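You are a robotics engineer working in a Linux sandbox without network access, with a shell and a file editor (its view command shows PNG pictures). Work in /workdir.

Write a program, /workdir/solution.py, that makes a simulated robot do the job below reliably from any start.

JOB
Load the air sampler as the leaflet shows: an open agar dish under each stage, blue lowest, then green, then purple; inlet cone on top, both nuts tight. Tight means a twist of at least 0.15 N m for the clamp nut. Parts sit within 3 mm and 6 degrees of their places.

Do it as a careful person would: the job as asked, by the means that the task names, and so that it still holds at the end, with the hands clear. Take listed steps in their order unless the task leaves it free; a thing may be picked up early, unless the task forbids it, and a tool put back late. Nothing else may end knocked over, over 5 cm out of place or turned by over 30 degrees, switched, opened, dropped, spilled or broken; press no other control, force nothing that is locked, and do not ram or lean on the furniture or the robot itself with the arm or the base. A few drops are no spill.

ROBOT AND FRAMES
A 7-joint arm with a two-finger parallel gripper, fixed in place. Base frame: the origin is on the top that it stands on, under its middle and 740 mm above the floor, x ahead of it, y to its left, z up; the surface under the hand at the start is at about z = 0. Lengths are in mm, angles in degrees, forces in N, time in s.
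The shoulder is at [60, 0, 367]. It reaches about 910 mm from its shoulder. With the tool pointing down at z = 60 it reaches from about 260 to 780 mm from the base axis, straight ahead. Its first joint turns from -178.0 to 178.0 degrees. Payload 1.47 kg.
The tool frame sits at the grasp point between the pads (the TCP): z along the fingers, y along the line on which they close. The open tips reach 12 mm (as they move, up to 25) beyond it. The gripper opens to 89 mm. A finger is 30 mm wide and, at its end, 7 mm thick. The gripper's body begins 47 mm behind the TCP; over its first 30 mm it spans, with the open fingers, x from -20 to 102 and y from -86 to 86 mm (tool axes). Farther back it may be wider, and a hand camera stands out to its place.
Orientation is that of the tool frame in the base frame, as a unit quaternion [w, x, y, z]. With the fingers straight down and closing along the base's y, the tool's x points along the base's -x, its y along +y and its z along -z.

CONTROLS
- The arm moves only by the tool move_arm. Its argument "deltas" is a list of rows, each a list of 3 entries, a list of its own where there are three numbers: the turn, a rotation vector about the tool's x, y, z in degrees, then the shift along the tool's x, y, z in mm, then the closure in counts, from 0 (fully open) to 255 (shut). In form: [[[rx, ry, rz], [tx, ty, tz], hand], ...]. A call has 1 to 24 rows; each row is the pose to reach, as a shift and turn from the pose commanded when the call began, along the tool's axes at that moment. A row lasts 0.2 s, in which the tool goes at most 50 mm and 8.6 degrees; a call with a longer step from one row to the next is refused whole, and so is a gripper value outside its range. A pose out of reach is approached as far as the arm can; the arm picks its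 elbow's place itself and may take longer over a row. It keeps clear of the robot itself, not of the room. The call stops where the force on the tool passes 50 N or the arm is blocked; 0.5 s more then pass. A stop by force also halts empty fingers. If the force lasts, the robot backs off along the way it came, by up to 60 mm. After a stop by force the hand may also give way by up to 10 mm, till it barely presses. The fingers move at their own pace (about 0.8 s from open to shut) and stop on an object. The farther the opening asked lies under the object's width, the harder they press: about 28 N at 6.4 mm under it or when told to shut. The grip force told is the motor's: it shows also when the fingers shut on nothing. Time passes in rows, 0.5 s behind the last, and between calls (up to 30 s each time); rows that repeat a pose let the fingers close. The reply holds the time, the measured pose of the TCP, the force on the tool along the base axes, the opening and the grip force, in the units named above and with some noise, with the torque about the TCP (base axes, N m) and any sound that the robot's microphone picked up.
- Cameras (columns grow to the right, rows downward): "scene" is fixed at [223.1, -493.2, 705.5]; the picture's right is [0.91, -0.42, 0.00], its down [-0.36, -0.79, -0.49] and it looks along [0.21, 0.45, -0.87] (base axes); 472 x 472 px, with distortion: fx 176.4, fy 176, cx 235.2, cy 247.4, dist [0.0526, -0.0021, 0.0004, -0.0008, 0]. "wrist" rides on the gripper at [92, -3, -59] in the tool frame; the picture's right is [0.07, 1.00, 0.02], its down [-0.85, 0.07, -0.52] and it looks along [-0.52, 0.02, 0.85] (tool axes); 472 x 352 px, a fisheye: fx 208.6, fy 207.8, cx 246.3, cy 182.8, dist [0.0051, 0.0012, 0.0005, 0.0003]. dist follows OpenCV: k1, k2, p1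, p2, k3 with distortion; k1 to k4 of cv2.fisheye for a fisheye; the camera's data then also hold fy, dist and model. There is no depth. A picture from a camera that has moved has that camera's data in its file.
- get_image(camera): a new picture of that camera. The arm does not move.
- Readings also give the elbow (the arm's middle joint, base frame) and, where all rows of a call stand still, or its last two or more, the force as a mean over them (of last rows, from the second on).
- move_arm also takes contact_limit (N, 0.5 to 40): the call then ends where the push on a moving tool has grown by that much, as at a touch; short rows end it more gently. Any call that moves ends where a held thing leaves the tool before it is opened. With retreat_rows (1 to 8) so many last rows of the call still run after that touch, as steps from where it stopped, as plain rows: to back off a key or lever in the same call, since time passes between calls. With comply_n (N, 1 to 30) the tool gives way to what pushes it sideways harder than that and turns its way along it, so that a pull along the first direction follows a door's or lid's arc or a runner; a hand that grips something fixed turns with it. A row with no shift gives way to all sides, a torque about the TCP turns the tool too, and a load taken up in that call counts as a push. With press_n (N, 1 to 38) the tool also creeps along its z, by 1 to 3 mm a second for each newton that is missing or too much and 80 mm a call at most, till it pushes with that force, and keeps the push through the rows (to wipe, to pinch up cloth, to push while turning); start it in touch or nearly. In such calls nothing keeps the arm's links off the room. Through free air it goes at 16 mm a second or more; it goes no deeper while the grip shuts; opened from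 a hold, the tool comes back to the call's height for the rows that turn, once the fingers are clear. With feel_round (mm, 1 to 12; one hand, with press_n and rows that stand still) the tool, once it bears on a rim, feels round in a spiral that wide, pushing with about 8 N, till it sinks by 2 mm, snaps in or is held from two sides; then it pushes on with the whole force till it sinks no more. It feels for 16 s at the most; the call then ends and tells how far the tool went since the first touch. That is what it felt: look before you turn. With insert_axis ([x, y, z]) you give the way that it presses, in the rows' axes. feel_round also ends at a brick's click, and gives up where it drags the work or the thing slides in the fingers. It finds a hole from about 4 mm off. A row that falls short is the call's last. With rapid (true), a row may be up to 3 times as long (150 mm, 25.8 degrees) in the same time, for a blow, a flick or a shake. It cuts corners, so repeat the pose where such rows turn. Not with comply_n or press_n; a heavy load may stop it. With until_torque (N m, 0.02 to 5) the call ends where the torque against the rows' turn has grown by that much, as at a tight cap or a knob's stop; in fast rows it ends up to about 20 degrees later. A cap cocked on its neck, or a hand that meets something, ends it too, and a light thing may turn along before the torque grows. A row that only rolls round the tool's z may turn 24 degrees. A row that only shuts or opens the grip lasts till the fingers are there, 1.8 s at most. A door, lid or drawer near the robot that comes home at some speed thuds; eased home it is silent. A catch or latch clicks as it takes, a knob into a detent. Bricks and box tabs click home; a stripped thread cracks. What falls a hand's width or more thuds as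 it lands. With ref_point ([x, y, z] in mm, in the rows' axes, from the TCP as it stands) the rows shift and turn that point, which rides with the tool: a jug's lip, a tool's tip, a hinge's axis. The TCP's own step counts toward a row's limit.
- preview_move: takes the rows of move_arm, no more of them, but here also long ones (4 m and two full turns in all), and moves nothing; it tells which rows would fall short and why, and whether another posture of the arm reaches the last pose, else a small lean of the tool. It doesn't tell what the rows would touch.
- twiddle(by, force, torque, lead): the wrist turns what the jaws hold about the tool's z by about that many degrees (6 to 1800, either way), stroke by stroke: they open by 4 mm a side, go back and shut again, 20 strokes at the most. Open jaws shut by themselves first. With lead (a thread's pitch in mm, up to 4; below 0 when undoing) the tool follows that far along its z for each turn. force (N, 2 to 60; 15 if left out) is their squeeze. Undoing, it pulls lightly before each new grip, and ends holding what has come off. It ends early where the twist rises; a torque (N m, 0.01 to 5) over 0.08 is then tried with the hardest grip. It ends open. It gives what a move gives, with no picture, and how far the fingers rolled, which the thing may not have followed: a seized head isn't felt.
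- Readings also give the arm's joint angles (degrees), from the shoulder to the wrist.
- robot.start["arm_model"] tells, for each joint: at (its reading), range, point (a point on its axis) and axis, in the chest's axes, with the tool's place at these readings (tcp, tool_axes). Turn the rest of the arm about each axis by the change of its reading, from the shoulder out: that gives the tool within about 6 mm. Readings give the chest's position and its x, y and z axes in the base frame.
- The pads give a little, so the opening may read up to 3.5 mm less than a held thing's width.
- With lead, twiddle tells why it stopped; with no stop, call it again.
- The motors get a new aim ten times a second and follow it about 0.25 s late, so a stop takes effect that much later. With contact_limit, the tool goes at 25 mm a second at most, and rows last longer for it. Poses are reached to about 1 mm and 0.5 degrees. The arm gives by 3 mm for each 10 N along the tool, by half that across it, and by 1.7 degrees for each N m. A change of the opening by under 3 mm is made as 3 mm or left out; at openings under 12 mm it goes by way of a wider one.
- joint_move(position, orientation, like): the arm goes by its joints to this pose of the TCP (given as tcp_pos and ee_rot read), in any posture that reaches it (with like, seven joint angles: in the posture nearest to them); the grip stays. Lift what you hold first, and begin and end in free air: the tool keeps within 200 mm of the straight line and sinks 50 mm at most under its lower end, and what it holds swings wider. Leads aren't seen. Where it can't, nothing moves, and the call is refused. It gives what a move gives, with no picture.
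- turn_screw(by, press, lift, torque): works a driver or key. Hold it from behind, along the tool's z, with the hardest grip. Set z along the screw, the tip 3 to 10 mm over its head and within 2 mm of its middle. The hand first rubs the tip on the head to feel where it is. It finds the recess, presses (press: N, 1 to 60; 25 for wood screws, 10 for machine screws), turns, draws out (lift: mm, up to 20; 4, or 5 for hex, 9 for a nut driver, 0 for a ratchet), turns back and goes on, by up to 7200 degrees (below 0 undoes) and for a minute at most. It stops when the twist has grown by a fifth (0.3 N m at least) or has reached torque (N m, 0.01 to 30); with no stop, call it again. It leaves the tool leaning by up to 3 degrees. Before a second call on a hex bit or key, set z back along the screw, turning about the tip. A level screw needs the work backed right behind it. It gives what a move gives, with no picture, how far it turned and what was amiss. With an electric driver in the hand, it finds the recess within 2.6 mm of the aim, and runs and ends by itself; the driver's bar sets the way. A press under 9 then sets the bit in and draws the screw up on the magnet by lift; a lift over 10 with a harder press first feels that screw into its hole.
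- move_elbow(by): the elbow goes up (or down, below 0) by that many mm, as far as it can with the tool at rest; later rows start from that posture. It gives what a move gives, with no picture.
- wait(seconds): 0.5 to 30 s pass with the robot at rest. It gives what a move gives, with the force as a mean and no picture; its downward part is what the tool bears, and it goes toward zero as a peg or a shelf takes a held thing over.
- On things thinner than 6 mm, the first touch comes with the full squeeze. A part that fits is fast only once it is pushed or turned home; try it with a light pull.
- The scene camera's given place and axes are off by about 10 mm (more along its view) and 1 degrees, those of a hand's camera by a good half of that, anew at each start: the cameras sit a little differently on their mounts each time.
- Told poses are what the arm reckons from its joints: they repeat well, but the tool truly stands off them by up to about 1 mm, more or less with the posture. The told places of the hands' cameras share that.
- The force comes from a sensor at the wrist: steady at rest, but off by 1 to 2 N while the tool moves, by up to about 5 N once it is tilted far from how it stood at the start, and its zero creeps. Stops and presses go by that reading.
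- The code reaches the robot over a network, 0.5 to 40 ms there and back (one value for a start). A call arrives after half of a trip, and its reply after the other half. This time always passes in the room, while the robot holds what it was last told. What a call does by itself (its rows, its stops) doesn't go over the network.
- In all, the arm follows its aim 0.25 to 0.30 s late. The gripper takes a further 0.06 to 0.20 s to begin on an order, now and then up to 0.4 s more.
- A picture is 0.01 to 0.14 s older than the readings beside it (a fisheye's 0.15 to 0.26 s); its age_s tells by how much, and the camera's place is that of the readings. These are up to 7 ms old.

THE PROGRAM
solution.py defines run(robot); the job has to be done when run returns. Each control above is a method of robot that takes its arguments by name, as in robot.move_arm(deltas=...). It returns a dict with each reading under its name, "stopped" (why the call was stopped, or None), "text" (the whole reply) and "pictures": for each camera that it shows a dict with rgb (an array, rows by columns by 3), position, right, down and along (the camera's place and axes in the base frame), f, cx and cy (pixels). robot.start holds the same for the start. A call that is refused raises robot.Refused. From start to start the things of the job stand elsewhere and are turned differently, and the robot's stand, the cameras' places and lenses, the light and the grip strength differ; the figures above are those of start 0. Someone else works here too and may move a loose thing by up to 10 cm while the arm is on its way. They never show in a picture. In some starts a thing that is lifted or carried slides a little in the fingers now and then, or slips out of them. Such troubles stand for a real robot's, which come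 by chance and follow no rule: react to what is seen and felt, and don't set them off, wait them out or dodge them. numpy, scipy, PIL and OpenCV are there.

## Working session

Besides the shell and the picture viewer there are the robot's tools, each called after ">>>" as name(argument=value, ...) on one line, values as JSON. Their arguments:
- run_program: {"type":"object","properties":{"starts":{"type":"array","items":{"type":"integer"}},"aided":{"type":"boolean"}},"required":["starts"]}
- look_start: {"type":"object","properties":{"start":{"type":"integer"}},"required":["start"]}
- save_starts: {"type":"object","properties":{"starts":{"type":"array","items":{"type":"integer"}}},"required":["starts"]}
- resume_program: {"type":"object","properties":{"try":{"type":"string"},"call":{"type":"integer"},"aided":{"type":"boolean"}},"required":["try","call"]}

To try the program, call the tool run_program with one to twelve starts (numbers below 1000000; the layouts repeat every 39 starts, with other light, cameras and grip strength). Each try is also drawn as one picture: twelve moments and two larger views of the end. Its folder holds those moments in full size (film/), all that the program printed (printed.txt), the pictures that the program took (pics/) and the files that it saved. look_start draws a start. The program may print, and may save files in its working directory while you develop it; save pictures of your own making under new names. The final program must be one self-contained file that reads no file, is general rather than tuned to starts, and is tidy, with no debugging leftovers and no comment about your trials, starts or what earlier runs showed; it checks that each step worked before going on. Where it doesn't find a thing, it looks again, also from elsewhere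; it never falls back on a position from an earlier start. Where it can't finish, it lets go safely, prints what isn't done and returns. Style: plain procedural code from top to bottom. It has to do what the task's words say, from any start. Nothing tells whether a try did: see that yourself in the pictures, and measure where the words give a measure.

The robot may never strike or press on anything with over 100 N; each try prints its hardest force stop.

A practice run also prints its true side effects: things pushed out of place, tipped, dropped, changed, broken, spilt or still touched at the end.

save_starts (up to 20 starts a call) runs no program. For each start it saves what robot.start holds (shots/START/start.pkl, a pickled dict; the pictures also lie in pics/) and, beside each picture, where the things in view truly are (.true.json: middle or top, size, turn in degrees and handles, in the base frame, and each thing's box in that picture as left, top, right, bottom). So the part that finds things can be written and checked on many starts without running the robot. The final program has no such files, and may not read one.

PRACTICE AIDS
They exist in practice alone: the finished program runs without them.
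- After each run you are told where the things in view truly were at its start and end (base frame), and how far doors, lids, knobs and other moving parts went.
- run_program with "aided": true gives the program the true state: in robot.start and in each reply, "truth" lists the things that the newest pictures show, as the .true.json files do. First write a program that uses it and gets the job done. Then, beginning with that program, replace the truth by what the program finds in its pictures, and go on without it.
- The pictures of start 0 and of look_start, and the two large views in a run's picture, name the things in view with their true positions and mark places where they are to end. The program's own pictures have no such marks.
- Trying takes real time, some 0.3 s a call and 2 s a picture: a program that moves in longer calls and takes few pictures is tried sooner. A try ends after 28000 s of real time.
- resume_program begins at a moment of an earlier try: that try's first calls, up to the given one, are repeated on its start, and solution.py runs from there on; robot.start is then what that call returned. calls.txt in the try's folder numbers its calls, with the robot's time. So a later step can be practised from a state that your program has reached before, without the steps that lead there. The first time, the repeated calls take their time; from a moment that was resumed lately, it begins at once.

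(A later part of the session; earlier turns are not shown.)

```bash
cd /workdir && cat src/50_knowing* src/60_handling* src/70_job*
```

```text
# ---------------------------------------------------------------- knowing where things are

def loose(*kinds):
    """The things of these kinds that stand on the table."""
    return [t for t in things if t["kind"] in kinds and "seat" not in t and t is not rig["held"]]


def follow_pump():
    for thing in things:
        if "seat" in thing:
            thing["pose"] = loose("pump")[0]["pose"] @ thing["seat"]


def rise():
    """Go straight up, and then in over the middle of the table."""
    glide(moved(tool_now(), (0, 0, 380 - tool_now()[2, 3])), 45)
    home = over_table(heading(tool_now()[:3, 3] - SHOULDER), 340, 380)
    glide(frame(home[:3, 3], tool_now()[:3, :3]), 45)
    hop(postures(home)[0])


def tour():
    """Take pictures all along the table, from other places each time."""
    set_jaws(WIDE_OPEN)
    shift = 13 * rig["tours"] % 40
    rig["tours"] += 1
    stops = [(b, 340, 0) for b in range(-120, 81, 40)] + [(b, 400, -25) for b in range(80, -61, -35)]
    return [look() for bearing, radius, pitch in stops
            if travel(postures(over_table(bearing + shift, radius + shift, 330 - shift, 0, pitch))[0])]


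def take_stock(views):
    """Search the pictures for all things that are not known yet."""
    for kind, (count, least) in STOCK.items():
        for _ in range(count - sum(t["kind"] == kind for t in things)):
            things.extend(t for t in search(kind, views, *TABLE, things) if t["score"] > least)


def survey():
    """Calibrate the camera and find the things; tell whether the pump is among them."""
    rise()
    for _ in range(3):
        views = tour()
        things.clear()
        calibrate_on_fingers(views)
        fit([t for kind in SHAPES for t in search(kind, views, *TABLE, [])], views, calibrate=True)
        take_stock(views)
        fit(loose("pump", "cone", "nut"), views, calibrate=True)
        fit(loose("dish", *SHAPES), views)
        if loose("pump") and measure_pump():
            return True
    return False


def measure_pump():
    """Look at the pump from all sides, which also sets the camera's mount and the table's height right."""
    pump = loose("pump")[0]
    set_jaws(WIDE_OPEN)
    height = 215 + 25 * any("seat" in t for t in things)
    stops = [postures(pump["pose"] @ frame((0, 0, height), tool_down(yaw)))[:1] for yaw in range(0, 360, 90)]
    stops = [joints[0] for joints in stops if len(joints) and arm_gaps(joints, hand_balls(WIDE_OPEN), obstacles())[0] > 20]
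    views = [look() for joints in sorted(stops, key=lambda joints: joints[6]) if travel(joints)]
    if not views or not recognise(pump, views[-1]):
        return False
    for _ in range(2):
        fit([pump], views, calibrate=True)
    for thing in loose(*STOCK):
        thing["pose"][2, 3] = rig["table"]
    follow_pump()
    return True


def recognise(thing, view):
    """Fit a thing on the table where it was last known, or else find it nearby; tell whether it shows."""
    known = thing["pose"]
    thing["pose"] = upright(*known[:2, 3], rig["table"], heading(known[:3, 0]))
    fit([thing], [view], reaches=(7, 5, 4, 3, 2, 2, 1.5, 1.5))
    if likeness(thing, view) > 0.45:
        return True
    finds = [(1.25 if thing["kind"] == "cone" else 1.0, known)]
    for found in search(thing["kind"], [view], known[:2, 3], 190, [t for t in things if t is not thing and "seat" not in t], 5):
        thing["pose"] = found["pose"]
        fit([thing], [view], reaches=(7, 5, 4, 3, 2, 2, 1.5, 1.5))
        finds.append((found["score"] + likeness(thing, view), thing["pose"]))
    thing["pose"] = max(finds, key=lambda find: find[0])[1]
    return thing["pose"] is not known


def check_neighbours(thing, view):
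    """Follow up the parts round a thing that a picture shows well, since anyone may have moved them."""
    for other in loose(*GRIPS, *SHAPES):
        if other is not thing and apart(other["pose"], view["told"]) < 1.1 * view["told"][2, 3]:
            if len(visible_edges(view, other)) >= 0.9 * len(outline(shape(other))):
                recognise(other, view)


def find_again(thing):
    """Look for a part from higher up, from several sides; forget it if it does not show."""
    set_jaws(WIDE_OPEN)
    place = thing["pose"][:3, 3] - SHOULDER
    thing["pose"] = upright(*thing["pose"][:2, 3], rig["table"], heading(thing["pose"][:3, 0]))
    for roll in (0, 70, -70):
        stops = [postures(over_table(heading(place), radius, 220, roll))[:1] for radius in range(int(max(length(place[:2]), 280)), 250, -30)]
        stops = [joints[0] for joints in stops if len(joints) and arm_gaps(joints, hand_balls(WIDE_OPEN), obstacles())[0] > 20]
        if stops and travel(stops[0]):
            view = look()
            check_neighbours(thing, view)
            if recognise(thing, view):
                return
    things[:] = [t for t in things if t is not thing]


# ---------------------------------------------------------------- taking and setting down

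def pick(thing):
    """Take a part from the table and lift it; give the way it was taken, or None if it is not in the hand."""
    planned = thing["pose"]
    for way in grasps(thing)[:8]:
        set_jaws(way["opening"])
        if not travel(way["joints"]):
            continue
        view = look()
        check_neighbours(thing, view)
        if not recognise(thing, view):
            find_again(thing)
            return None
        change = thing["pose"] @ np.linalg.inv(planned)
        hover, tool, *out = (change @ pose for pose in (way["hover"], way["tool"], *way["exit"]))
        if apart(tool, way["tool"]) > 12 or abs(heading(change[:3, 0])) > 12:
            return None
        if sweep_gap([hover, tool], hand_balls(way["opening"]), obstacles(thing)) < 1:
            return None
        if in_reach([tool] + out):
            return way if grip(thing, view, hover, tool, out) else None
    find_again(thing)
    return None


def grip(thing, first_view, hover, tool, out):
    """Go down round a part, with a last look on the way, close on it and bring it out; tell whether it is held."""
    width, seen = GRIPS[shape(thing)][0], thing["pose"]
    glide(tool @ frame((0, 0, -60)))
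    glide(tool @ frame((0, 0, -GRIPS[shape(thing)][2] - 12)), 5, contact_limit=5)
    view = look()
    if recognise(thing, view) and apart(thing["pose"], seen) < 4:
        fit([thing], [first_view, view], (3, 3, 0.6, 0.01, 0.01, 3), (3, 2, 2, 1.5, 1.5))
        change = thing["pose"] @ np.linalg.inv(seen)
        glide(change @ tool @ frame((0, 0, -6)), 4, contact_limit=5)
        glide(change @ tool, 2, contact_limit=4)
        if length(way_to(change @ tool)[1]) < 2.5:
            opening = rig["opening"]
            if abs(set_jaws(width - (5 if thing["kind"] == "dish" else 8)) - width + 1) < 3 and rig["reading"]["grasp_force"] > 8:
                hold(thing)
                if all(glide(change @ pose, 15) for pose in out) and rig["held"]:
                    return True
            let_go(opening)
    glide(hover)
    return False


def hold(thing):
    """Note that a part is in the hand, drawn to the middle by the fingers."""
    in_hand = np.linalg.inv(tool_now()) @ thing["pose"]
    rig.update({"held": thing, "in hand": moved(in_hand, (0, -in_hand[1, 3], 0))})


def let_go(opening):
    rig["held"] = None
    set_jaws(opening)


def see_in_hand(view):
    """Find how the held part sits between the fingers, also after it has slid or swung; tell whether it shows."""
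    thing = rig["held"]
    if not thing:
        return False
    pads = view["tool"] @ frame((0, 0, finger_tip(view["opening"]) - GRIPS[shape(thing)][2] / 2))
    known = thing["pose"]
    fits = [(0.35, known)]
    for slide, swing in [(z, angle) for angle in (0, -12, 12, -28, 28) for z in (0, 4, 8)]:
        thing["pose"] = pads @ nudge([0, 0, slide, 0, swing, 0]) @ np.linalg.inv(pads) @ known
        spread = (1.5 if shape(thing) in EARED else 0.3, 0.15, 3, 0.3, 6, 2)
        fit([thing], [view], spread, (7, 5, 4, 3, 2, 2, 1.5), np.linalg.inv(thing["pose"]) @ pads)
        fits.append((likeness(thing, view), thing["pose"]))
        if fits[-1][0] > 0.55:
            break
    thing["pose"] = max(fits, key=lambda found: found[0])[1]
    rig["in hand"] = np.linalg.inv(view["tool"]) @ thing["pose"]
    return thing["pose"] is not known


def carry(targets, lift):
    """Bring the held part to a height over the handiest of some poses; give that pose, or None."""
    balls, solid, ways = hand_balls(GRIPS[shape(rig["held"])][0] + 10), obstacles(), []
    for target in targets:
        tool = target @ np.linalg.inv(rig["in hand"])
        room = sweep_gap([moved(tool, (0, 0, lift)), moved(tool, (0, 0, 6))], balls, solid)
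        way = best_descent(moved(tool, (0, 0, lift)), tool, balls, solid) if room > 1 else None
        if way:
            ways.append((way["cost"] + 600 / (min(room, 16) + 1), way, target))
    for _, way, target in sorted(ways, key=lambda found: found[0])[:5]:
        if rig["held"] and travel(way["joints"]) and rig["held"] and in_reach([way["tool"]]):
            return target
    return None


def lower(target, height, step, force, gain=1.0):
    """Bring the held part to a height over a pose, or into touch before that; give the height that it reached.

    The gain is the share of its sideways miss that is made good on the way.
    """
    tool = moved(target, (0, 0, height)) @ np.linalg.inv(rig["in hand"])
    straight = moved(tool_now(), (0, 0, (tool - tool_now())[2, 3]))
    miss = np.linalg.inv(straight) @ tool
    glide(straight @ nudge(gain * np.r_[miss[:3, 3], Rotation.from_matrix(miss[:3, :3]).as_rotvec(degrees=True)]), step, contact_limit=force)
    return (tool_now() @ rig["in hand"] - target)[2, 3]


def free_places():
    """Places on the table amid the things but clear of them, where a part can be taken from straight above."""
    points = np.array([over_table(b, r, rig["table"])[:3, 3] for b in range(-100, 101, 3) for r in range(290, 580, 20)])
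    inside = np.array([cv2.pointPolygonTest(rig["work area"], point[:2].tolist(), True) for point in points])
    merit = np.minimum(gaps(points + (0, 0, 8), 0, obstacles()), 115) + np.minimum(inside - 30, 0) - length(points - tool_now()[:3, 3]) / 25
    places = []
    for _ in range(3):
        places.append(points[merit.argmax()])
        merit[length(points - places[-1]) < 60] = -np.inf
    return places


def park():
    """Stand the held part on a free place of the table and draw the hand back."""
    thing = rig["held"]
    for place in free_places():
        target = carry([upright(*place, yaw) for yaw in range(0, 360, 20)], 70) if rig["held"] else None
        if target is None:
            continue
        view = look()
        see_in_hand(view)
        check_neighbours(thing, view)
        if rig["held"] and lower(target, 8, 5, 4) < 10 and lower(target, -5, 1.5, 3) < 6:
            let_go(GRIPS[shape(thing)][0] + 16)
            glide(tool_now() @ frame((0, 0, -75)))
            thing["pose"] = target
            return
        lower(target, 70, 25, 20)


def line_up(target, height):
    """Bring the held part to a height over a pose, as nearly onto its line as the arm will go."""
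    if (tool_now() @ rig["in hand"] - target)[2, 3] > height + 9:
        lower(target, height + 5, 5, 5)
    for above in (0.6, 0.3, 0):
        lower(target, height + above, 1.5, 8, 0.8)
        if apart(tool_now() @ rig["in hand"], target) < 0.5:
            break


def feel_down(target, top, bottom, enough):
    """Lower the held part through a narrow stretch by light touches, each time where it is likeliest to pass.

    The heights count from the target; tell whether the part got lower than enough.
    """
    aims = np.mgrid[-3:3.1:0.25, -3:3.1:0.25, 0:1, -1.5:1.6:0.5].reshape(4, -1).T
    chance = 1 / (1 + length(aims * (1, 1, 1, 1.5)) ** 2) ** 1.5
    height = top
    for _ in range(18):
        line_up(target @ upright(*aims[chance.argmax()]), height + 2)
        height = lower(target, bottom, 0.6, 2, 0)
        if height < enough or not rig["held"]:
            return bool(rig["held"])
        blocked = np.linalg.inv(target) @ rig["held"]["pose"]
        play = 1.2 if height > top - 2.5 else 0.7
        chance *= 1 - 0.75 * np.exp(-(length(aims - [*blocked[:2, 3], 0, heading(blocked[:3, 0])]) / play) ** 4)
    return False


def insert(along, entry, rest):
    """Set the held part into its seat on the sampler and keep hold of it; tell whether it sits there."""
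    thing, pump = rig["held"], loose("pump")[0]
    yaws = range(0, 360, 180 if shape(thing) in EARED else 5)
    target = carry([pump["pose"] @ upright(along, 0, rest, yaw) for yaw in yaws], OVER_RODS - rest)
    top = entry - rest
    stretches = [(top, top - 19, top - 17.5), (10, -3, 2.5)] if shape(thing) == "stage" else [(top, -3, min(top / 2, 3))]
    for _ in range(0 if target is None else 3):
        view = look()
        if not see_in_hand(view) or not pump_in_place(view):
            return False
        if all(feel_down(target, *stretch) for stretch in stretches):
            see_in_hand(look())
            if rig["held"] and lean(thing["pose"]) < 5 and abs((thing["pose"] - target)[2, 3]) < 3:
                thing["seat"] = np.linalg.inv(pump["pose"]) @ target
                return True
        glide(moved(tool_now(), (0, 0, OVER_RODS - (tool_now() @ rig["in hand"] - pump["pose"])[2, 3])), 4)
    return False


def pump_in_place(view):
    """Whether the pump still stands where it was measured."""
    pump = loose("pump")[0]
    known = pump["pose"]
    fit([pump], [view])
    there = likeness(pump, view) > 0.3 and apart(pump["pose"], known) < 4
    pump["pose"] = known
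    return there


def seated(thing, view):
    """Whether a picture shows a part level in its seat; its pose is set to what the picture shows."""
    seat = thing["pose"]
    fit([thing], [view], (3, 3, 1, 2, 2, 3))
    return likeness(thing, view) > 0.35 and length((thing["pose"] - seat)[:3, 3]) < 3 and lean(thing["pose"]) < 5


def screw(turns):
    """Turn the nut between the fingers until it is tight or has made so many turns; give the turns made and the twist reached."""
    rig["held"], made = None, 0
    while made < turns - 0.05:
        reply = call("twiddle", by=min(1800, 360 * (turns - made)), lead=1, torque=TIGHT)
        rig["opening"] = reply["opening"]
        made += reply["fingers rolled"] / 360
        if reply["stopped"] or reply["fingers rolled"] < 6:
            told = re.search(r"at about ([0-9.]+) N m", str(reply["stopped"]))
            return made, float(told[1]) if told else TIGHT * ("rose to the torque" in str(reply["stopped"]))
    return made, 0


def tighten(nut):
    """Put the fingers round a nut on its rod and screw it tight; give the turns made and the twist reached."""
    set_jaws(GRIPS["nut"][0] + 11)
    balls, solid = hand_balls(rig["opening"]), obstacles(nut)
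    tools = [grasp_pose(nut, heading(loose("pump")[0]["pose"][:3, 0]) + yaw, 0) for yaw in (0, 180)]
    ways = [best_descent(moved(tool, (0, 0, 55)), tool, balls, solid) for tool in tools]
    for way in sorted(filter(None, ways), key=lambda way: way["cost"]):
        if travel(way["joints"]) and pump_in_place(look()):
            result = screw(THREAD + 3) if glide(way["tool"], 4, contact_limit=5) else (0, 0)
            withdraw()
            return result
    return 0, 0


def withdraw():
    """Lift the open hand straight off the sampler."""
    follow_pump()
    glide(moved(tool_now(), (0, 0, 12)), 5, contact_limit=8)
    glide(moved(tool_now(), (0, 0, rig["table"] + 235 - tool_now()[2, 3])))


# ---------------------------------------------------------------- the job

def load(kind, along, entry, rest):
    """Fetch a part of this kind and fit it to the sampler; tell whether that worked."""
    for _ in range(12):
        if not loose(kind):
            take_stock(tour())
            continue
        thing = min(loose(kind), key=lambda t: 200 * t.get("tries", 0) + apart(t["pose"], loose("pump")[0]["pose"]))
        way = pick(thing)
        if not way:
            thing["tries"] = thing.get("tries", 0) + 1
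            continue
        see_in_hand(look())
        if rig["held"] and way["direct"] and insert(along, entry, rest):
            if kind == "nut":
                thing["seat"] = moved(thing["seat"], (0, 0, -screw(THREAD - 0.5)[0]))
            else:
                let_go(GRIPS[shape(thing)][0] + 12)
            withdraw()
            seated(thing, look())
            follow_pump()
            return True
        if rig["held"]:
            park()
        else:
            find_again(thing)
    return False


def tighten_both():
    """Tighten the nuts in turn until one of them no longer gives; tell whether both are tight."""
    nuts = sorted((t for t in things if t["kind"] == "nut" and "seat" in t), key=lambda nut: apart(nut["pose"], tool_now()))
    other_twist = 0
    for nut in nuts * 3:
        turns, twist = tighten(nut)
        if min(twist, other_twist) >= 0.17 and turns < 0.1:
            return True
        other_twist = twist
    return False


def run(robot):
    things.clear()
    rig.update(robot=robot, reading=robot.start, opening=WIDE_OPEN, held=None, table=-5.0, mount=np.eye(4), tours=0)
    if not survey():
        print("Not done: the pump was not found, so nothing is loaded.")
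        return
    rig["work area"] = cv2.convexHull(np.float32([t["pose"][:2, 3] for t in [STAND] + things]))
    for done, step in enumerate(STACK):
        if not load(*step):
            print("Not done:", ", ".join(kind for kind, *_ in STACK[done:]))
            return
    if not tighten_both():
        print("Not done: the nuts are not both tight.")
    glide(moved(tool_now(), (0, 0, 60)))
    look()
```

```bash
cd /workdir; cat dev/trace.py dev/truth.py dev/resume.py dev/ed.py dev/lib.py dev/summ.py dev/pics.py dev/show.sh; ls dev runs
```

```text
# ======== development trace (never part of the final file)
import pickle, time, traceback
np.set_printoptions(suppress=True, precision=1, linewidth=200)
LOG=[]; DEPTH=[0]; NCALL=[0]; TRUE={}
def _v(T): return np.r_[T[:3,3],Rotation.from_matrix(T[:3,:3]).as_rotvec(degrees=True)]
def _p(T): return f"{T[:3,3]} y{heading(T[:3,0]):.1f} l{lean(T):.1f}"
OUT=[]
def say(*a): OUT.append(f"{NCALL[0]:4d} {rig['reading']['time']:6.1f} "+'  '*DEPTH[0]+' '.join(str(x) for x in a))
def _s(x):
    if isinstance(x,dict):
        if 'kind' in x: return x['kind']+'@'+_p(x['pose'])
        if 'rgb' in x: return f"view{x.get('n')}"
        if 'cost' in x: return f"way cost{x['cost']:.0f} lean{lean(x['tool']):.0f} direct={x.get('direct')}"
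    if isinstance(x,np.ndarray): return _p(x) if x.shape==(4,4) else str(x)
    if isinstance(x,tuple): return str([_s(y) for y in x])
    if isinstance(x,list): return f'[{len(x)}]'
    if isinstance(x,float): return f'{x:.2f}'
    return str(x)
def traced(name,before=False,extra=None,args=True,only=None):
    if name not in globals(): return
    f=globals()[name]
    def g(*a,**k):
        s=name+'('+(', '.join(map(_s,a[:args if type(args)==int else 9])) if args else '')+')'
        if before: say(s)
        DEPTH[0]+=1
        try: r=f(*a,**k)
        finally: DEPTH[0]-=1
        if only is None or only(r): say(name if before else s,'->',_s(r),extra(*a) if extra else '')
        return r
    globals()[name]=g
class Spy:
    def __init__(s,r): s.r=r; s.start=r.start; s.Refused=r.Refused
    def __getattr__(s,n):
        def f(**k):
            NCALL[0]+=1
            try: r=getattr(s.r,n)(**k)
            except s.r.Refused as e: say('!REFUSED',n,str(e)[:90]); raise
            odd=[l for l in r['text'].split('\n') if l and l.split(':')[0] not in('time','tcp_pos','ee_rot','wrist_force','mean force','moment','opening','grasp_force','joint angles','elbow','chest position','chest axes',"joints allow a turn about the tool's z of")]
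            if n=='get_image':
                LOG.append(dict(pic=r['pictures']['wrist'],tool=tool_now(),opening=rig['reading']['opening'],truth=r.get('truth'),q=joints_now(),call=NCALL[0],tag=' '.join(x.name for x in traceback.extract_stack() if x.name in NAMED),
                    state=pickle.loads(pickle.dumps((things,{k:v for k,v in rig.items() if k not in('robot','reading')})))))
                for t in r.get('truth') or []:
                    if t['tilt']>6 and t['name']!='leaflet' and not rig['held']: say('!TRUE TILT',t['name'],t['centre'],t['tilt'])
            elif odd and n!='preview_move' and not (len(odd)==1 and 'by as much as was asked' in odd[0]): say('!',n,' | '.join(odd)[:260],r.get('tcp_pos'),'op',r.get('opening'),'g',r.get('grasp_force'))
            return r
        return f
NAMED='survey measure_pump find_again pick grip park insert load tighten tour withdraw seated final_check'.split()
_look=look
def look():
    v=_look(); v['n']=len(LOG)-1; return v
def _true(thing):
    c=[t for t in map(true_thing,LOG[-1]['truth'] or []) if t and t['kind']==thing['kind']]
    if not c: return ''
    t=min(c,key=lambda t:length((t['pose']-thing['pose'])[:3,3]))
    return f"ERR{(thing['pose']-t['pose'])[:3,3]} yaw{wrap(2*(heading(thing['pose'][:3,0])-heading(t['pose'][:3,0])))/2*(thing['kind'] not in('dish','nut')):.1f} tilt{t['tilt']}"
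def _F(): return f"F{rig['reading']['wrist_force']} M{rig['reading']['moment']} g{rig['reading']['grasp_force']}"+(' STOP' if rig['reading']['stopped'] else '')
for n in('load','pick','park','insert','find_again','tighten','survey','final_check'): traced(n,True)
traced('grip',args=1,extra=lambda *a:f"op{rig['reading']['opening']} "+_F())
traced('measure_pump',extra=lambda:f"{_s(loose('pump')[0])} {_true(loose('pump')[0])} mount{np.round(_v(rig['mount']),2).tolist()} table{rig['table']:.1f}")
traced('take_stock',extra=lambda v:' '.join(f"{t['kind']}{t['pose'][:2,3].round().astype(int)}{t['score']:.2f}" for t in things))
traced('recognise',extra=lambda t,v:f"{_p(t['pose'])} like{likeness(t,v):.2f} {_true(t)}")
traced('see_in_hand',extra=lambda v,*a:f"{rig['in hand'][:3,3]} swing{np.degrees(rig['in hand'][:2,2])} like{likeness(rig['held'],v):.2f} {_true(rig['held'])}" if rig['held'] else 'EMPTY')
traced('screw')
traced('feel_down',args=False,extra=lambda T,*a:f"{a} off{np.round(tool_now()[:3,:2].T@(tool_now()@rig['in hand']-T)[:3,3],2).tolist()} {np.round((tool_now()@rig['in hand']-T)[:2,3],2).tolist()}")
traced('seated',extra=lambda t,v,*a:f"off{_v(np.linalg.inv(loose('pump')[0]['pose']@t['seat'])@t['pose'])} like{likeness(t,v):.2f} {_true(t)}")
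def _pf(v):
    p=loose('pump')[0]; k=p['pose']; fit([p],[v]); s=f"off{np.round(_v(np.linalg.inv(k)@p['pose'])[[0,1,5]],2).tolist()} like{likeness(p,v):.2f} {_true(p)}"; p['pose']=k; return s
traced('pump_in_place',extra=_pf)
traced('carry',args=False)
traced('travel',only=lambda r:not r)
traced('in_reach',only=lambda r:not r)
traced('lower',args=False,extra=lambda T,h,*a:f"of {h} miss{(tool_now()@rig['in hand']-T)[:2,3]} "+_F())
_run=run
def run(robot):
    t0=time.process_time()
    try: _run(Spy(robot))
    finally:
        say('END cpu',round(time.process_time()-t0),'pictures',len(LOG)); pickle.dump(LOG,open('log.pkl','wb')); open('trace.txt','w').write('\n'.join(OUT)+'\n')
NAMES={'blood agar dish':'dish','fine sieve stage':'blue','medium sieve stage':'green','coarse sieve stage':'purple','inlet cone':'cone','clamp nut':'nut','sampler pump':'pump','leaflet':'leaflet'}
def true_thing(t):
    k=NAMES.get(t['name'])
    if not k: return None
    P=upright(*t['centre'][:2],t['foot_top_z'][0],t['yaw'])
    if k=='leaflet':
        P=P@upright(0,0,0,90)
        if P[:2,0]@P[:2,3]<0: P=P@upright(0,0,0,180)
        P=P@frame((-96,0,0))
    return dict(kind=k,pose=P,tilt=t['tilt'])
def merge_truth(lst,into):
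    for t in lst:
        t=true_thing(t)
        if t and not any(o['kind']==t['kind'] and length(o['pose'][:3,3]-t['pose'][:3,3])<4 for o in into): into.append(t)

def take_up(robot,run_dir,view):
    L=pickle.load(open(f'/workdir/runs/{run_dir}/log.pkl','rb')); T,R=L[view]['state']; things[:]=T; rig.update(R); rig.update(robot=Spy(robot),reading=robot.start)
    return L
import glob
def sub(f,a,b):
    f=glob.glob('/workdir/src/'+f+'*')[0] if f[0].isdigit() else '/workdir/'+f
    s=open(f).read(); assert s.count(a)==1,(f,a,s.count(a)); open(f,'w').write(s.replace(a,b))
def redef(f,name,new):
    f=glob.glob('/workdir/src/'+f+'*')[0]; s=open(f).read()+'\n\n'; a=s.index('def '+name+'('); b=s.index('\n\n\n',a)
    open(f,'w').write((s[:a]+(new.strip('\n')+s[b:] if new else s[b+3:])).rstrip('\n')+'\n')
from scipy.optimize import least_squares
import glob,json,time,pickle,sys,os
for f in sorted(glob.glob('/workdir/src/[0-9]*.py'))+['/workdir/dev/truth.py']: exec(compile(open(f).read(),f,'exec'))
np.set_printoptions(suppress=True,precision=2,linewidth=190)
cv2.setNumThreads(1)
def mont(ims,w,out='/workdir/dev/v.png'):
    h=max(i.shape[0] for i in ims); W=max(i.shape[1] for i in ims)
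    ims=[cv2.copyMakeBorder(i,0,h-i.shape[0],0,W-i.shape[1],cv2.BORDER_CONSTANT) for i in ims]
    while len(ims)%w: ims.append(ims[0]*0)
    cv2.imwrite(out,np.vstack([np.hstack(ims[i:i+w]) for i in range(0,len(ims),w)]))
def runs(pat='0*'):
    return sorted([d for d in glob.glob(f'/workdir/runs/{pat}') if os.path.exists(d+'/log.pkl')],key=lambda d:int(d.split('start')[1]))
def load(d):
    rig.update(mount=frame(),table=-5,held=None); things.clear()
    L=pickle.load(open(d+'/log.pkl','rb')); T=[]; V=[]
    for l in L:
        if l['tag']=='survey' : merge_truth(l['truth'],T)
        else: merge_truth([t for t in l['truth'] if t['name']=='leaflet'],T)
        v=make_view(l['pic'],l['tool'],l['opening']); v.update(tag=l['tag'],raw=l['pic']['rgb'],truth=l['truth'],log=l); V.append(v)
    return V,T
def bgr(v,g=1): return np.ascontiguousarray(np.clip(255*(v['rgb'][...,::-1]*.55)**g,0,255).astype(np.uint8))
def vec(T): return np.r_[T[:3,3],Rotation.from_matrix(T[:3,:3]).as_rotvec(degrees=True)]
def crop(v,P,size=360,pad=10,draw=True,label='',g=.8):
    u=pixels(v,P); c=(u.max(0)+u.min(0))/2; h=(u.max(0)-u.min(0)).max()/2+pad; s=size/2/h
    im=cv2.warpAffine(bgr(v,g),np.array([[s,0,size/2-s*c[0]],[0,s,size/2-s*c[1]]]),(size,size),flags=cv2.INTER_CUBIC)
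    if draw:
        for p in u: cv2.circle(im,tuple(int(round(a)) for a in size/2+s*(p-c)),1,(0,255,255),-1)
    cv2.putText(im,label,(3,14),0,.45,(0,0,255)); return im
def err(t,T):
    c=[o for o in T if o['kind']==t['kind']]
    if not c: return np.zeros(3)*np.nan
    o=min(c,key=lambda o:length((o['pose']-t['pose'])[:2,3]))
    return np.r_[(t['pose']-o['pose'])[:2,3],0 if t['kind'] in('dish','nut') else wrap(2*(heading(t['pose'][:3,0])-heading(o['pose'][:3,0])))/2]
def refcal(d,V,dz=2.3):
    M,z=pickle.load(open(d+'/ref.pkl','rb')); v=V[0]
    rig['mount']=np.linalg.inv(v['told'])@moved(v['told']@M,-v['tool'][:3,2]*dz); rig['table']=z+dz
def logof(d): return pickle.load(open(f'/workdir/runs/{d}/log.pkl' if d[0]!='/' else d+'/log.pkl','rb'))
def restore(l):
    T,R=pickle.loads(pickle.dumps(l['state'])); things[:]=T; rig.update(R)
    v=make_view(l['pic'],l['tool'],l['opening']); v.update(tag=l['tag'],truth=l['truth'],raw=l['pic']['rgb']); return v
def true_of(t,v):
    c=[x for x in map(true_thing,v['truth'] or []) if x and x['kind']==t['kind']]
    return min(c,key=lambda x:length((x['pose']-t['pose'])[:3,3])) if c else None
import sys,glob,re
for d in sorted(glob.glob(f'/workdir/runs/{sys.argv[1]}_*'),key=lambda d:int(d.split('start')[1])):
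    out=[];n=0;odd=[]
    for l in open(d+'/trace.txt'):
        if m:=re.search(r' load\((\w+)',l): out.append(' '+m[1][:2]+':')
        if 'lower() ->' in l and 'STOP' in l: n+=1
        if 'feel_down()' in l: out.append(f"{n}{'' if 'True' in l else 'X'},"); n=0
        if 'pick -> None' in l: out.append('p!')
        if re.search(r'grip\(.*False',l): out.append('g!')
        if ' park(' in l: out.append('P'); 
        if 'park ->' in l: n=0
        if 'find_again(' in l: out.append('F')
        if 'take_stock' in l: out.append('T')
        if 'insert -> False' in l: out.append('i!')
        if re.search(r'see_in_hand.*-> False',l): out.append('h!')
        if re.search(r'seated.*-> False',l): out.append('s!')
        if re.search(r'pump_in_place.*-> False',l): out.append('m!')
        if re.search(r'recognise.*-> False',l): out.append('r!')
        if m:=re.search(r"tighten -> \['(.*)', '(.*)'\]",l): out.append(f' {m[1]}/{m[2]}')
        if ('!' in l and 'twiddle fingers' not in l) or 'travel(' in l or 'in_reach(' in l or 'sound' in l: odd.append(' '.join(l.split())[:170])
        if 'END' in l: out.append(' t'+l.split()[1])
    print(d.split('/')[-1],''.join(out))
    for o in odd[:int(sys.argv[2]) if len(sys.argv)>2 else 4]: print('     ',o)
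from lib import *
# pics.py run n1 n2 ... : whole pictures; nH = crop of held with outline, nP = pump outline, nS = last seated
L=logof(sys.argv[1]); ims=[]
for a in sys.argv[2:]:
    v=restore(L[int(a.rstrip('HPSh'))])
    if a[-1] in 'HPSh':
        t=rig['held'] if a[-1] in 'Hh' else loose('pump')[0] if a[-1]=='P' else max((t for t in things if 'seat' in t),key=lambda t:t['seat'][2,3])
        ims.append(crop(v,placed(t['pose'],visible_edges(v,t)[:,:3]),420,label=a+' '+v['tag'],draw=a[-1]!='h'))
    else:
        im=np.ascontiguousarray(v['raw'][...,::-1]); cv2.putText(im,a+' '+v['tag'],(3,14),0,.5,(0,255,255)); ims.append(im)
mont(ims,min(4,len(ims)))
#!/bin/bash
# compact trace
grep -v "recognise.*-> True\|carry() -> \[" $1/trace.txt | grep -v "lower() .* g[0-9.]*$" | sed 's/ M\[[^]]*\]//; s/  */ /g' | cut -c1-${2:-170}
dev:
a.txt
b.txt
base0.py
build.sh
cal1.py
cal2.py
cal_cone.pkl
cal_dish.pkl
cal_nut.pkl
cal_pump.pkl
cal_stage.pkl
collect.py
e1.py
e2.py
ed.py
h0.py
kin0.py
kin1.py
layouts.py
layouts0.png
layouts1.png
lib.py
m1.py
m2.py
m3.py
m4.py
m5.py
m_scene.jpg
m_wrist.jpg
metro.py
mont.py
p1.py
pics.py
ref.py
ref2.py
resume.py
show.sh
summ.py
t.py
t1.py
t2.py
t3.py
t4.py
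t5.py
t6.py
t7.py
trace.py
truth.py
v.png
v1.png
view.py
vis0.py

runs:
003_start0
004_start0
005_start0
006_start0
007_start0
009_start1
009_start10
009_start12
009_start13
009_start18
009_start2
009_start22
009_start3
009_start30
009_start35
009_start6
009_start9
010_start1
011_start1
012_start1
013_start1
014_start0
014_start1
014_start2
014_start3
014_start4
014_start5
```

```bash
cd /workdir/dev && python3 summ.py 014 && python3 pics.py 014_start0 62H 63H 64H 64h 65H 66H 67H 68H && grep -n "see_in_hand" ../runs/014_start*/trace.txt | grep -v xx | cut -c1-200 | awk '{$1="";print}' | tail -50
```

```text
014_start0 T di:1, bl:P0,1, di:1, gr:1,1, di:1, pu:0,1, co:1, nu:18X,18X,18X,i!P0,h!i!P1, nu:1, 0.62/0.22 0.45/0.22 0.06/0.22 t1152.3
      524 698.7 !TRUE TILT clamp nut [345.0, 421.0, 11.0] 45
      529 702.8 !TRUE TILT clamp nut [345.0, 421.0, 11.0] 45
      557 739.8 ! move_arm out of reach, approached as far as the arm can: row 1 (row 1: the arm is stretched; short by 15.0 mm and 0.0 degrees) [349.2, 446.9, 35.6] op 43.2 g 
014_start1 T di:1, bl:0,1, di:1, gr:0,1, di:1, pu:P0,1, co:1, nu:1, nu:1, 0.62/0.22 0.59/0.22 0.06/0.22 t820.2
014_start2 T di:1, bl:0,1, di:1, gr:P0,1, di:1, pu:g!p!0,1, co:2, nu:1, nu:1, 0.68/0.22 0.54/0.22 0.00/0.22 t896.1
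014_start3 T di:1, bl:0,1, di:1, gr:0,1, di:1, pu:0,1, co:1, nu:1, nu:1, 0.73/0.22 0.62/0.21 0.00/0.22 t814.7
014_start4 T di:1, bl:0,1, di:1, gr:0,1, di:g!p!1, pu:P0,1, co:18X,18X,2, nu:1, nu:18X,18X,18X,i!P1, 0.73/0.22 0.29/0.22 0.01/0.22 t1239.9
      200 280.0 ! move_arm stopped in row 5: the held thing left the tool; the commanded pose is now the measured one [239.9, 503.5, 102.6] op 44.8 g 0.0
014_start5 T di:1, bl:P0,1, di:1, gr:0,1, di:1, pu:P0,1, co:1, nu:1, nu:1, 0.67/0.22 0.51/0.22 0.00/0.22 t871.4Traceback (most recent call last):
  File "/workdir/dev/pics.py", line 8, in <module>
    ims.append(crop(v,placed(t['pose'],visible_edges(v,t)[:,:3]),420,label=a+' '+v['tag'],draw=a[-1]!='h'))
                             ~^^^^^^^^
TypeError: 'NoneType' object is not subscriptable
```

View /workdir/dev/v.png

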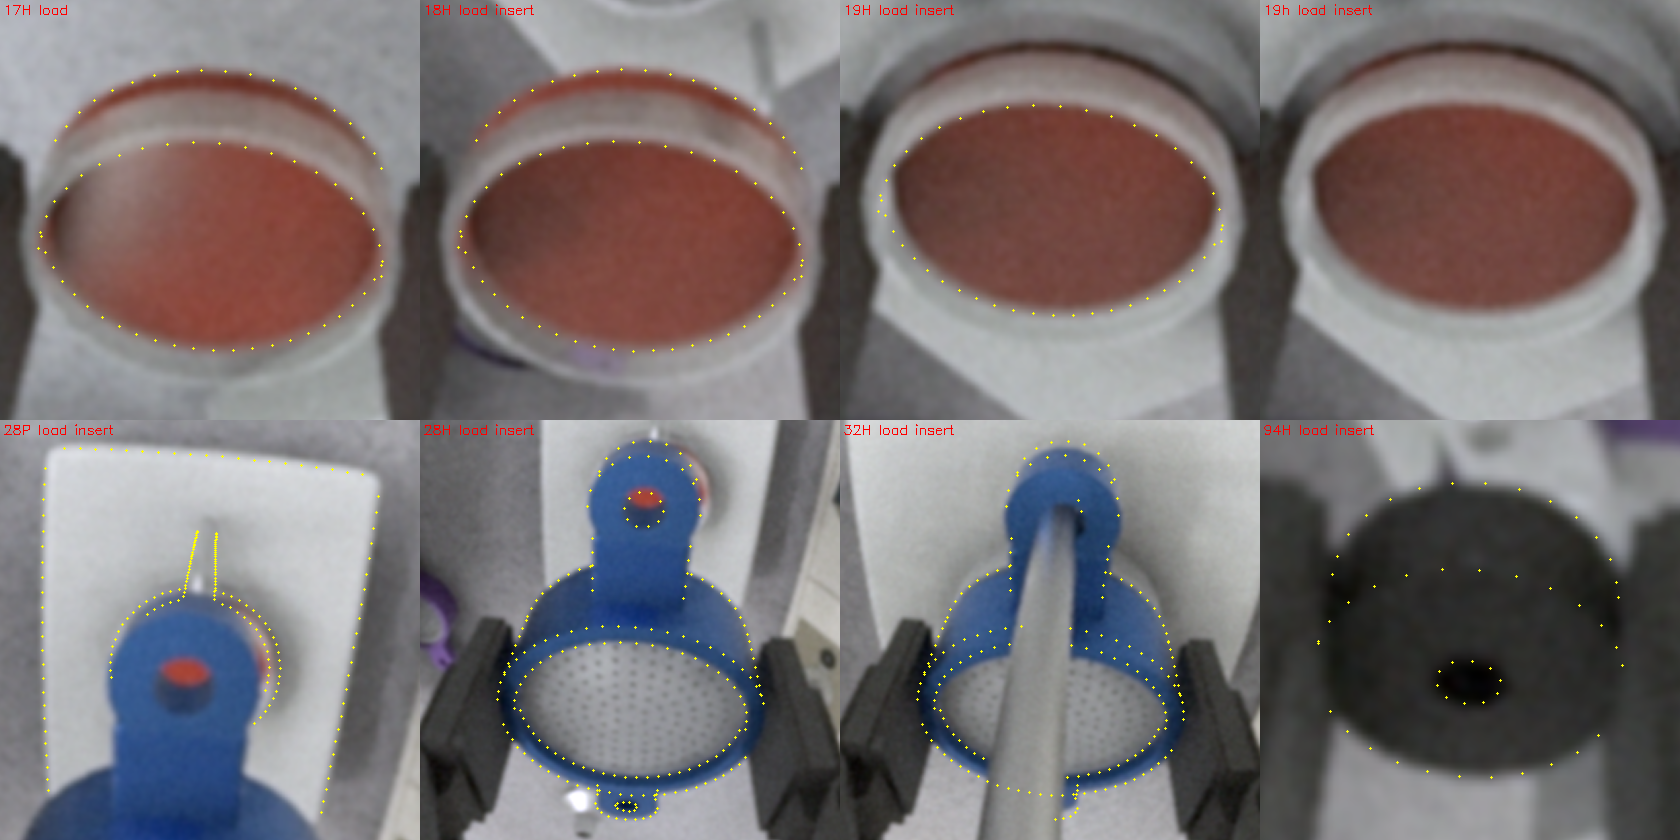

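```bash
cd /workdir/dev && for s in 0 1 2 3 4 5; do echo start $s; awk '/load\(nut/{f=1} f' ../runs/014_start$s/trace.txt | grep "see_in_hand\|grip(" | sed 's/  */ /g' | cut -c1-190; done; python3 pics.py 014_start0 63H 64H 64h 65H 66H 67H 67h 68
```

```text
start 0
 329 450.3 grip(nut@[229.6 349.6 -0.4] y3.7 l0.0) -> True op25.8 F[-0.5, 0.0, 0.3] M[0.02, -0.09, -0.02] g27.3
 331 451.4 see_in_hand(view63) -> True [ 0.9 0.1 32.4] swing[-0.7 0.2] like0.60 ERR[0.1 0.2 0.4] yaw0.0 tilt0
 336 455.3 see_in_hand(view64) -> True [-7.2 0.2 31.5] swing[36.6 0.3] like0.57 ERR[-2.1 -7.2 1.4] yaw0.0 tilt1
 396 531.6 see_in_hand(view65) -> True [-7.2 0.1 31.9] swing[37. 0.3] like0.58 ERR[-0.2 -0.5 6.4] yaw0.0 tilt38
 455 605.7 see_in_hand(view66) -> True [-7.3 0. 31.8] swing[37.6 0.4] like0.57 ERR[-0.6 -0.4 6.5] yaw0.0 tilt37
 514 682.9 see_in_hand(view67) -> True [-7.1 -0. 32.3] swing[37.5 0.5] like0.56 ERR[-0.7 -0.9 5.6] yaw0.0 tilt38
 533 709.1 grip(nut@[345.5 422.3 -0.4] y0.0 l0.0) -> True op25.2 F[0.1, 0.0, -0.2] M[0.02, 0.01, 0.0] g21.7
 535 710.1 see_in_hand(view70) -> True [10. -0.1 36.7] swing[-38.5 0.6] like0.44 ERR[ 6.4 10.7 2.7] yaw0.0 tilt45
 540 715.2 see_in_hand(view71) -> True [ 9.5 -0.2 36.9] swing[-37.5 0.7] like0.43 ERR[-1.5 -1.3 -9.8] yaw0.0 tilt3
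 545 723.6 see_in_hand(view72) -> True [11.2 0.1 42.8] swing[-40.4 -0.1] like0.43 ERR[ -3.3 -3.2 -15.1] yaw0.0 tilt4
 548 727.4 see_in_hand(view73) -> False [11.2 0.1 42.8] swing[-40.4 -0.1] like0.26 ERR[ -2.7 -3. -14.9] yaw0.0 tilt4
 553 732.4 see_in_hand(view74) -> True [11.3 0.2 42.7] swing[-40.5 -0.1] like0.39 ERR[ -1. -5.5 -15.8] yaw0.0 tilt1
 571 757.5 grip(nut@[345.1 424.5 -0.4] y15.8 l0.0) -> True op25.8 F[0.0, 0.2, 0.0] M[0.0, -0.01, -0.01] g27.3
 573 758.5 see_in_hand(view77) -> True [ 0.1 0.1 32.4] swing[-0.9 -0.1] like0.70 ERR[0.4 0.4 0.5] yaw-0.0 tilt0
 578 763.4 see_in_hand(view78) -> True [-0. 0.1 32.5] swing[-0.6 -0.1] like0.56 ERR[-0.4 -0. 0.8] yaw-0.0 tilt1
 583 770.5 see_in_hand(view79) -> True [ 0.1 0.2 32.8] swing[-0.9 -0.1] like0.57 ERR[-0.2 0.4 -0.1] yaw-0.0 tilt0
 602 916.1 grip(nut@[461.1 508.3 -0.4] y-6.3 l0.0) -> True op26.9 F[0.4, 0.0, 0.3] M[0.02, 0.06, -0.01] g27.1
 604 917.1 see_in_hand(view83) -> True [ 0.6 0. 32.5] swing[-0.7 0.1] like0.70 ERR[0.3 0.7 1.2] yaw-0.0 tilt0
 610 923.2 see_in_hand(view84) -> True [ 0.5 0.1 32.7] swing[-0.8 0.1] like0.71 ERR[0.4 0.3 1.1] yaw-0.0 tilt1
 616 931.0 see_in_hand(view85) -> True [ 0.6 0.3 33.2] swing[-1. 0.] like0.65 ERR[-0. 0.3 -0.1] yaw-0.0 tilt0
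start 1
 321 432.8 grip(nut@[329.5 535.9 -7.2] y-4.4 l0.0) -> True op26.8 F[0.8, 0.4, -0.7] M[-0.06, 0.12, 0.01] g17.4
 323 433.8 see_in_hand(view63) -> True [ 0.8 0. 32.6] swing[-1.2 -0. ] like0.74 ERR[-0.3 0.9 0.5] yaw0.0 tilt0
 327 437.4 see_in_hand(view64) -> True [ 0.8 0.1 33.2] swing[-1.6 -0. ] like0.65 ERR[-0. 0.7 0.8] yaw0.0 tilt1
 332 444.5 see_in_hand(view65) -> True [ 0.9 0.1 33. ] swing[-2.9 0.1] like0.56 ERR[-0.5 0.9 0.4] yaw0.0 tilt0
 351 588.9 grip(nut@[229.5 548.3 -7.2] y6.0 l0.0) -> True op26.8 F[1.0, 0.3, -1.2] M[-0.06, 0.16, 0.01] g22.6
 353 589.9 see_in_hand(view69) -> True [-0.3 -0.2 32.4] swing[-0.6 0.1] like0.68 ERR[-1.2 0.3 0.2] yaw0.0 tilt1
 359 596.2 see_in_hand(view70) -> True [-0.3 -0.1 32.9] swing[-0.9 0.1] like0.72 ERR[-0.5 -0.2 0.3] yaw0.0 tilt1
 364 603.7 see_in_hand(view71) -> True [-0.1 0. 32.8] swing[-2.1 0.1] like0.74 ERR[-0.7 0.9 -0.2] yaw0.0 tilt0
start 2
 341 462.3 grip(nut@[ 593.1 -239.6 -8.2] y-3.3 l0.0) -> True op26.9 F[0.3, 0.5, -0.2] M[-0.08, 0.04, 0.01] g27.7
 343 463.3 see_in_hand(view65) -> True [ 0. 0.3 33.6] swing[-0.7 0. ] like0.63 ERR[-0.9 -0.5 0.5] yaw-0.0 tilt0
 348 468.5 see_in_hand(view66) -> True [-0.2 0.4 34. ] swing[-0.2 0. ] like0.74 ERR[-0.3 0.3 0.6] yaw-0.0 tilt0
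 354 476.7 see_in_hand(view67) -> True [-0.3 0.6 33.9] swing[0.2 0. ] like0.70 ERR[-0.8 0.4 0.5] yaw-0.0 tilt0
 374 635.3 grip(nut@[450.9 2.2 -8.2] y-5.2 l0.0) -> True op26.4 F[0.1, 0.7, -0.2] M[-0.11, 0.01, 0.01] g27.6
 376 636.3 see_in_hand(view71) -> True [ 0.1 0.1 32.6] swing[-1.8 -0.1] like0.63 ERR[-0.3 -0.6 1.3] yaw0.0 tilt0
 382 641.9 see_in_hand(view72) -> True [-0.3 0.1 32.9] swing[-0. -0.1] like0.73 ERR[-0.2 0.6 0.5] yaw0.0 tilt2
 389 650.6 see_in_hand(view73) -> True [-0.2 0.3 32.6] swing[-0.4 -0. ] like0.69 ERR[-0.6 -0.2 1.2] yaw0.0 tilt0
start 3
 301 413.6 grip(nut@[368.7 146.4 -8.1] y3.1 l0.0) -> True op26.4 F[0.3, 0.2, -0.2] M[0.01, 0.03, -0.01] g16.9
 303 414.7 see_in_hand(view59) -> True [ 0.4 0.2 32.3] swing[-1. -0.4] like0.61 ERR[ 0.3 -0.2 0.6] yaw-0.0 tilt1
 308 418.7 see_in_hand(view60) -> True [ 0.2 0.1 32.8] swing[-0.7 -0.4] like0.63 ERR[-0. 0.3 0.4] yaw-0.0 tilt1
 313 425.8 see_in_hand(view61) -> True [ 0.2 0.3 33.2] swing[-0.7 -0.4] like0.59 ERR[-0.1 -0.3 -0. ] yaw-0.0 tilt0
 332 569.2 grip(nut@[634. 269. -8.1] y-0.1 l0.0) -> True op26.0 F[0.4, 0.5, 0.0] M[-0.03, 0.05, -0.01] g16.8
 334 570.2 see_in_hand(view65) -> True [-0.3 -0.1 32.7] swing[-1. 0.] like0.62 ERR[-0.3 -0.3 1. ] yaw0.0 tilt0
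 339 575.1 see_in_hand(view66) -> True [-0.5 0.1 32.6] swing[-0.7 0.1] like0.64 ERR[-0.2 -0.4 0.9] yaw0.0 tilt1
 346 583.5 see_in_hand(view67) -> True [-0.4 0.1 33.2] swing[-1.3 0. ] like0.63 ERR[0. 0. 0.4] yaw0.0 tilt0
start 4
 446 583.2 grip(nut@[390. 223.9 -0.6] y-8.3 l0.0) -> True op26.7 F[-0.5, -0.2, -0.6] M[0.04, -0.07, -0.01] g27.5
 448 584.2 see_in_hand(view67) -> True [-0.6 0.2 33. ] swing[-0.4 -0.1] like0.75 ERR[ 0.3 -0.3 1. ] yaw0.0 tilt0
 453 588.6 see_in_hand(view68) -> True [-0.7 0.3 33.1] swing[-0.5 -0.1] like0.79 ERR[-0.9 0.3 0.6] yaw0.0 tilt0
 458 595.6 see_in_hand(view69) -> True [-0.6 0.2 33.2] swing[-1.1 -0.1] like0.77 ERR[-0.5 -0.1 0.9] yaw0.0 tilt0
 479 755.9 grip(nut@[108.7 319.1 -0.6] y-0.3 l0.0) -> True op25.1 F[-0.3, -0.2, -0.4] M[0.05, -0.04, -0.02] g21.8
 481 756.9 see_in_hand(view73) -> True [-0.5 0. 32.2] swing[-0.9 -0. ] like0.60 ERR[ 0.4 -0.6 0.3] yaw-0.0 tilt0
 487 762.4 see_in_hand(view74) -> True [-0.7 -0. 32.4] swing[ 1. -0.1] like0.77 ERR[-1.7 1.9 -1.7] yaw-0.0 tilt1
 544 832.6 see_in_hand(view75) -> True [-0.6 -0. 31.6] swing[ 1.2 -0.1] like0.77 ERR[-1.2 1.2 -0.7] yaw-0.0 tilt1
 598 898.7 see_in_hand(view76) -> True [-0.5 -0.1 31.4] swing[ 1.8 -0.1] like0.77 ERR[-2. 1.8 -1.4] yaw-0.0 tilt0
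 664 973.5 see_in_hand(view77) -> True [-0.5 -0.1 31.2] swing[ 2.5 -0.1] like0.79 ERR[-2.3 0.4 -1.2] yaw-0.0 tilt0
 681 995.6 grip(nut@[ 449.8 -134.8 -0.6] y-95.7 l0.0) -> True op25.9 F[-0.3, -0.3, -0.4] M[0.06, -0.05, -0.02] g27.0
 683 996.6 see_in_hand(view80) -> True [ 0.2 0.1 31.7] swing[-0.2 0.1] like0.81 ERR[0.6 0.6 1.1] yaw-0.0 tilt1
 688 1001.0 see_in_hand(view81) -> True [ 0.1 0.1 32.2] swing[0.3 0.1] like0.78 ERR[0. 0.1 1. ] yaw-0.0 tilt1
 693 1008.1 see_in_hand(view82) -> True [ 0.1 0.1 32.4] swing[0.5 0.1] like0.73 ERR[-0.2 -0.6 0. ] yaw-0.0 tilt0
start 5
 349 479.4 grip(nut@[551.3 174.9 -6.3] y4.1 l0.0) -> True op25.2 F[0.2, -0.1, -0.2] M[0.0, 0.06, 0.02] g16.8
 351 480.4 see_in_hand(view67) -> True [ 1. 0.1 32.2] swing[-0.6 -0.1] like0.68 ERR[ 0.9 -0.6 0.8] yaw-0.0 tilt0
 356 484.5 see_in_hand(view68) -> True [ 1. 0.1 32.1] swing[-0.9 -0.1] like0.64 ERR[ 0.2 -0.3 1.8] yaw-0.0 tilt1
 361 491.5 see_in_hand(view69) -> True [ 1.2 0.1 32.8] swing[-1.6 -0.1] like0.60 ERR[ 0.9 -0.1 0.8] yaw-0.0 tilt0
 380 636.6 grip(nut@[574.9 263.2 -6.3] y8.2 l0.0) -> True op25.8 F[0.4, 0.6, 0.2] M[-0.1, 0.09, 0.03] g21.5
 382 637.6 see_in_hand(view73) -> True [-0.3 0.2 32.7] swing[-0.8 -0. ] like0.64 ERR[0.7 0. 0.9] yaw-0.0 tilt0
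 387 642.9 see_in_hand(view74) -> True [-0.3 0.3 32.8] swing[-1.1 -0. ] like0.61 ERR[ 0.2 -0. 0.9] yaw-0.0 tilt1
 392 649.7 see_in_hand(view75) -> True [-0.1 0.4 33.4] swing[-1.6 -0. ] like0.61 ERR[-0.3 -0.1 0.6] yaw-0.0 tilt0
```

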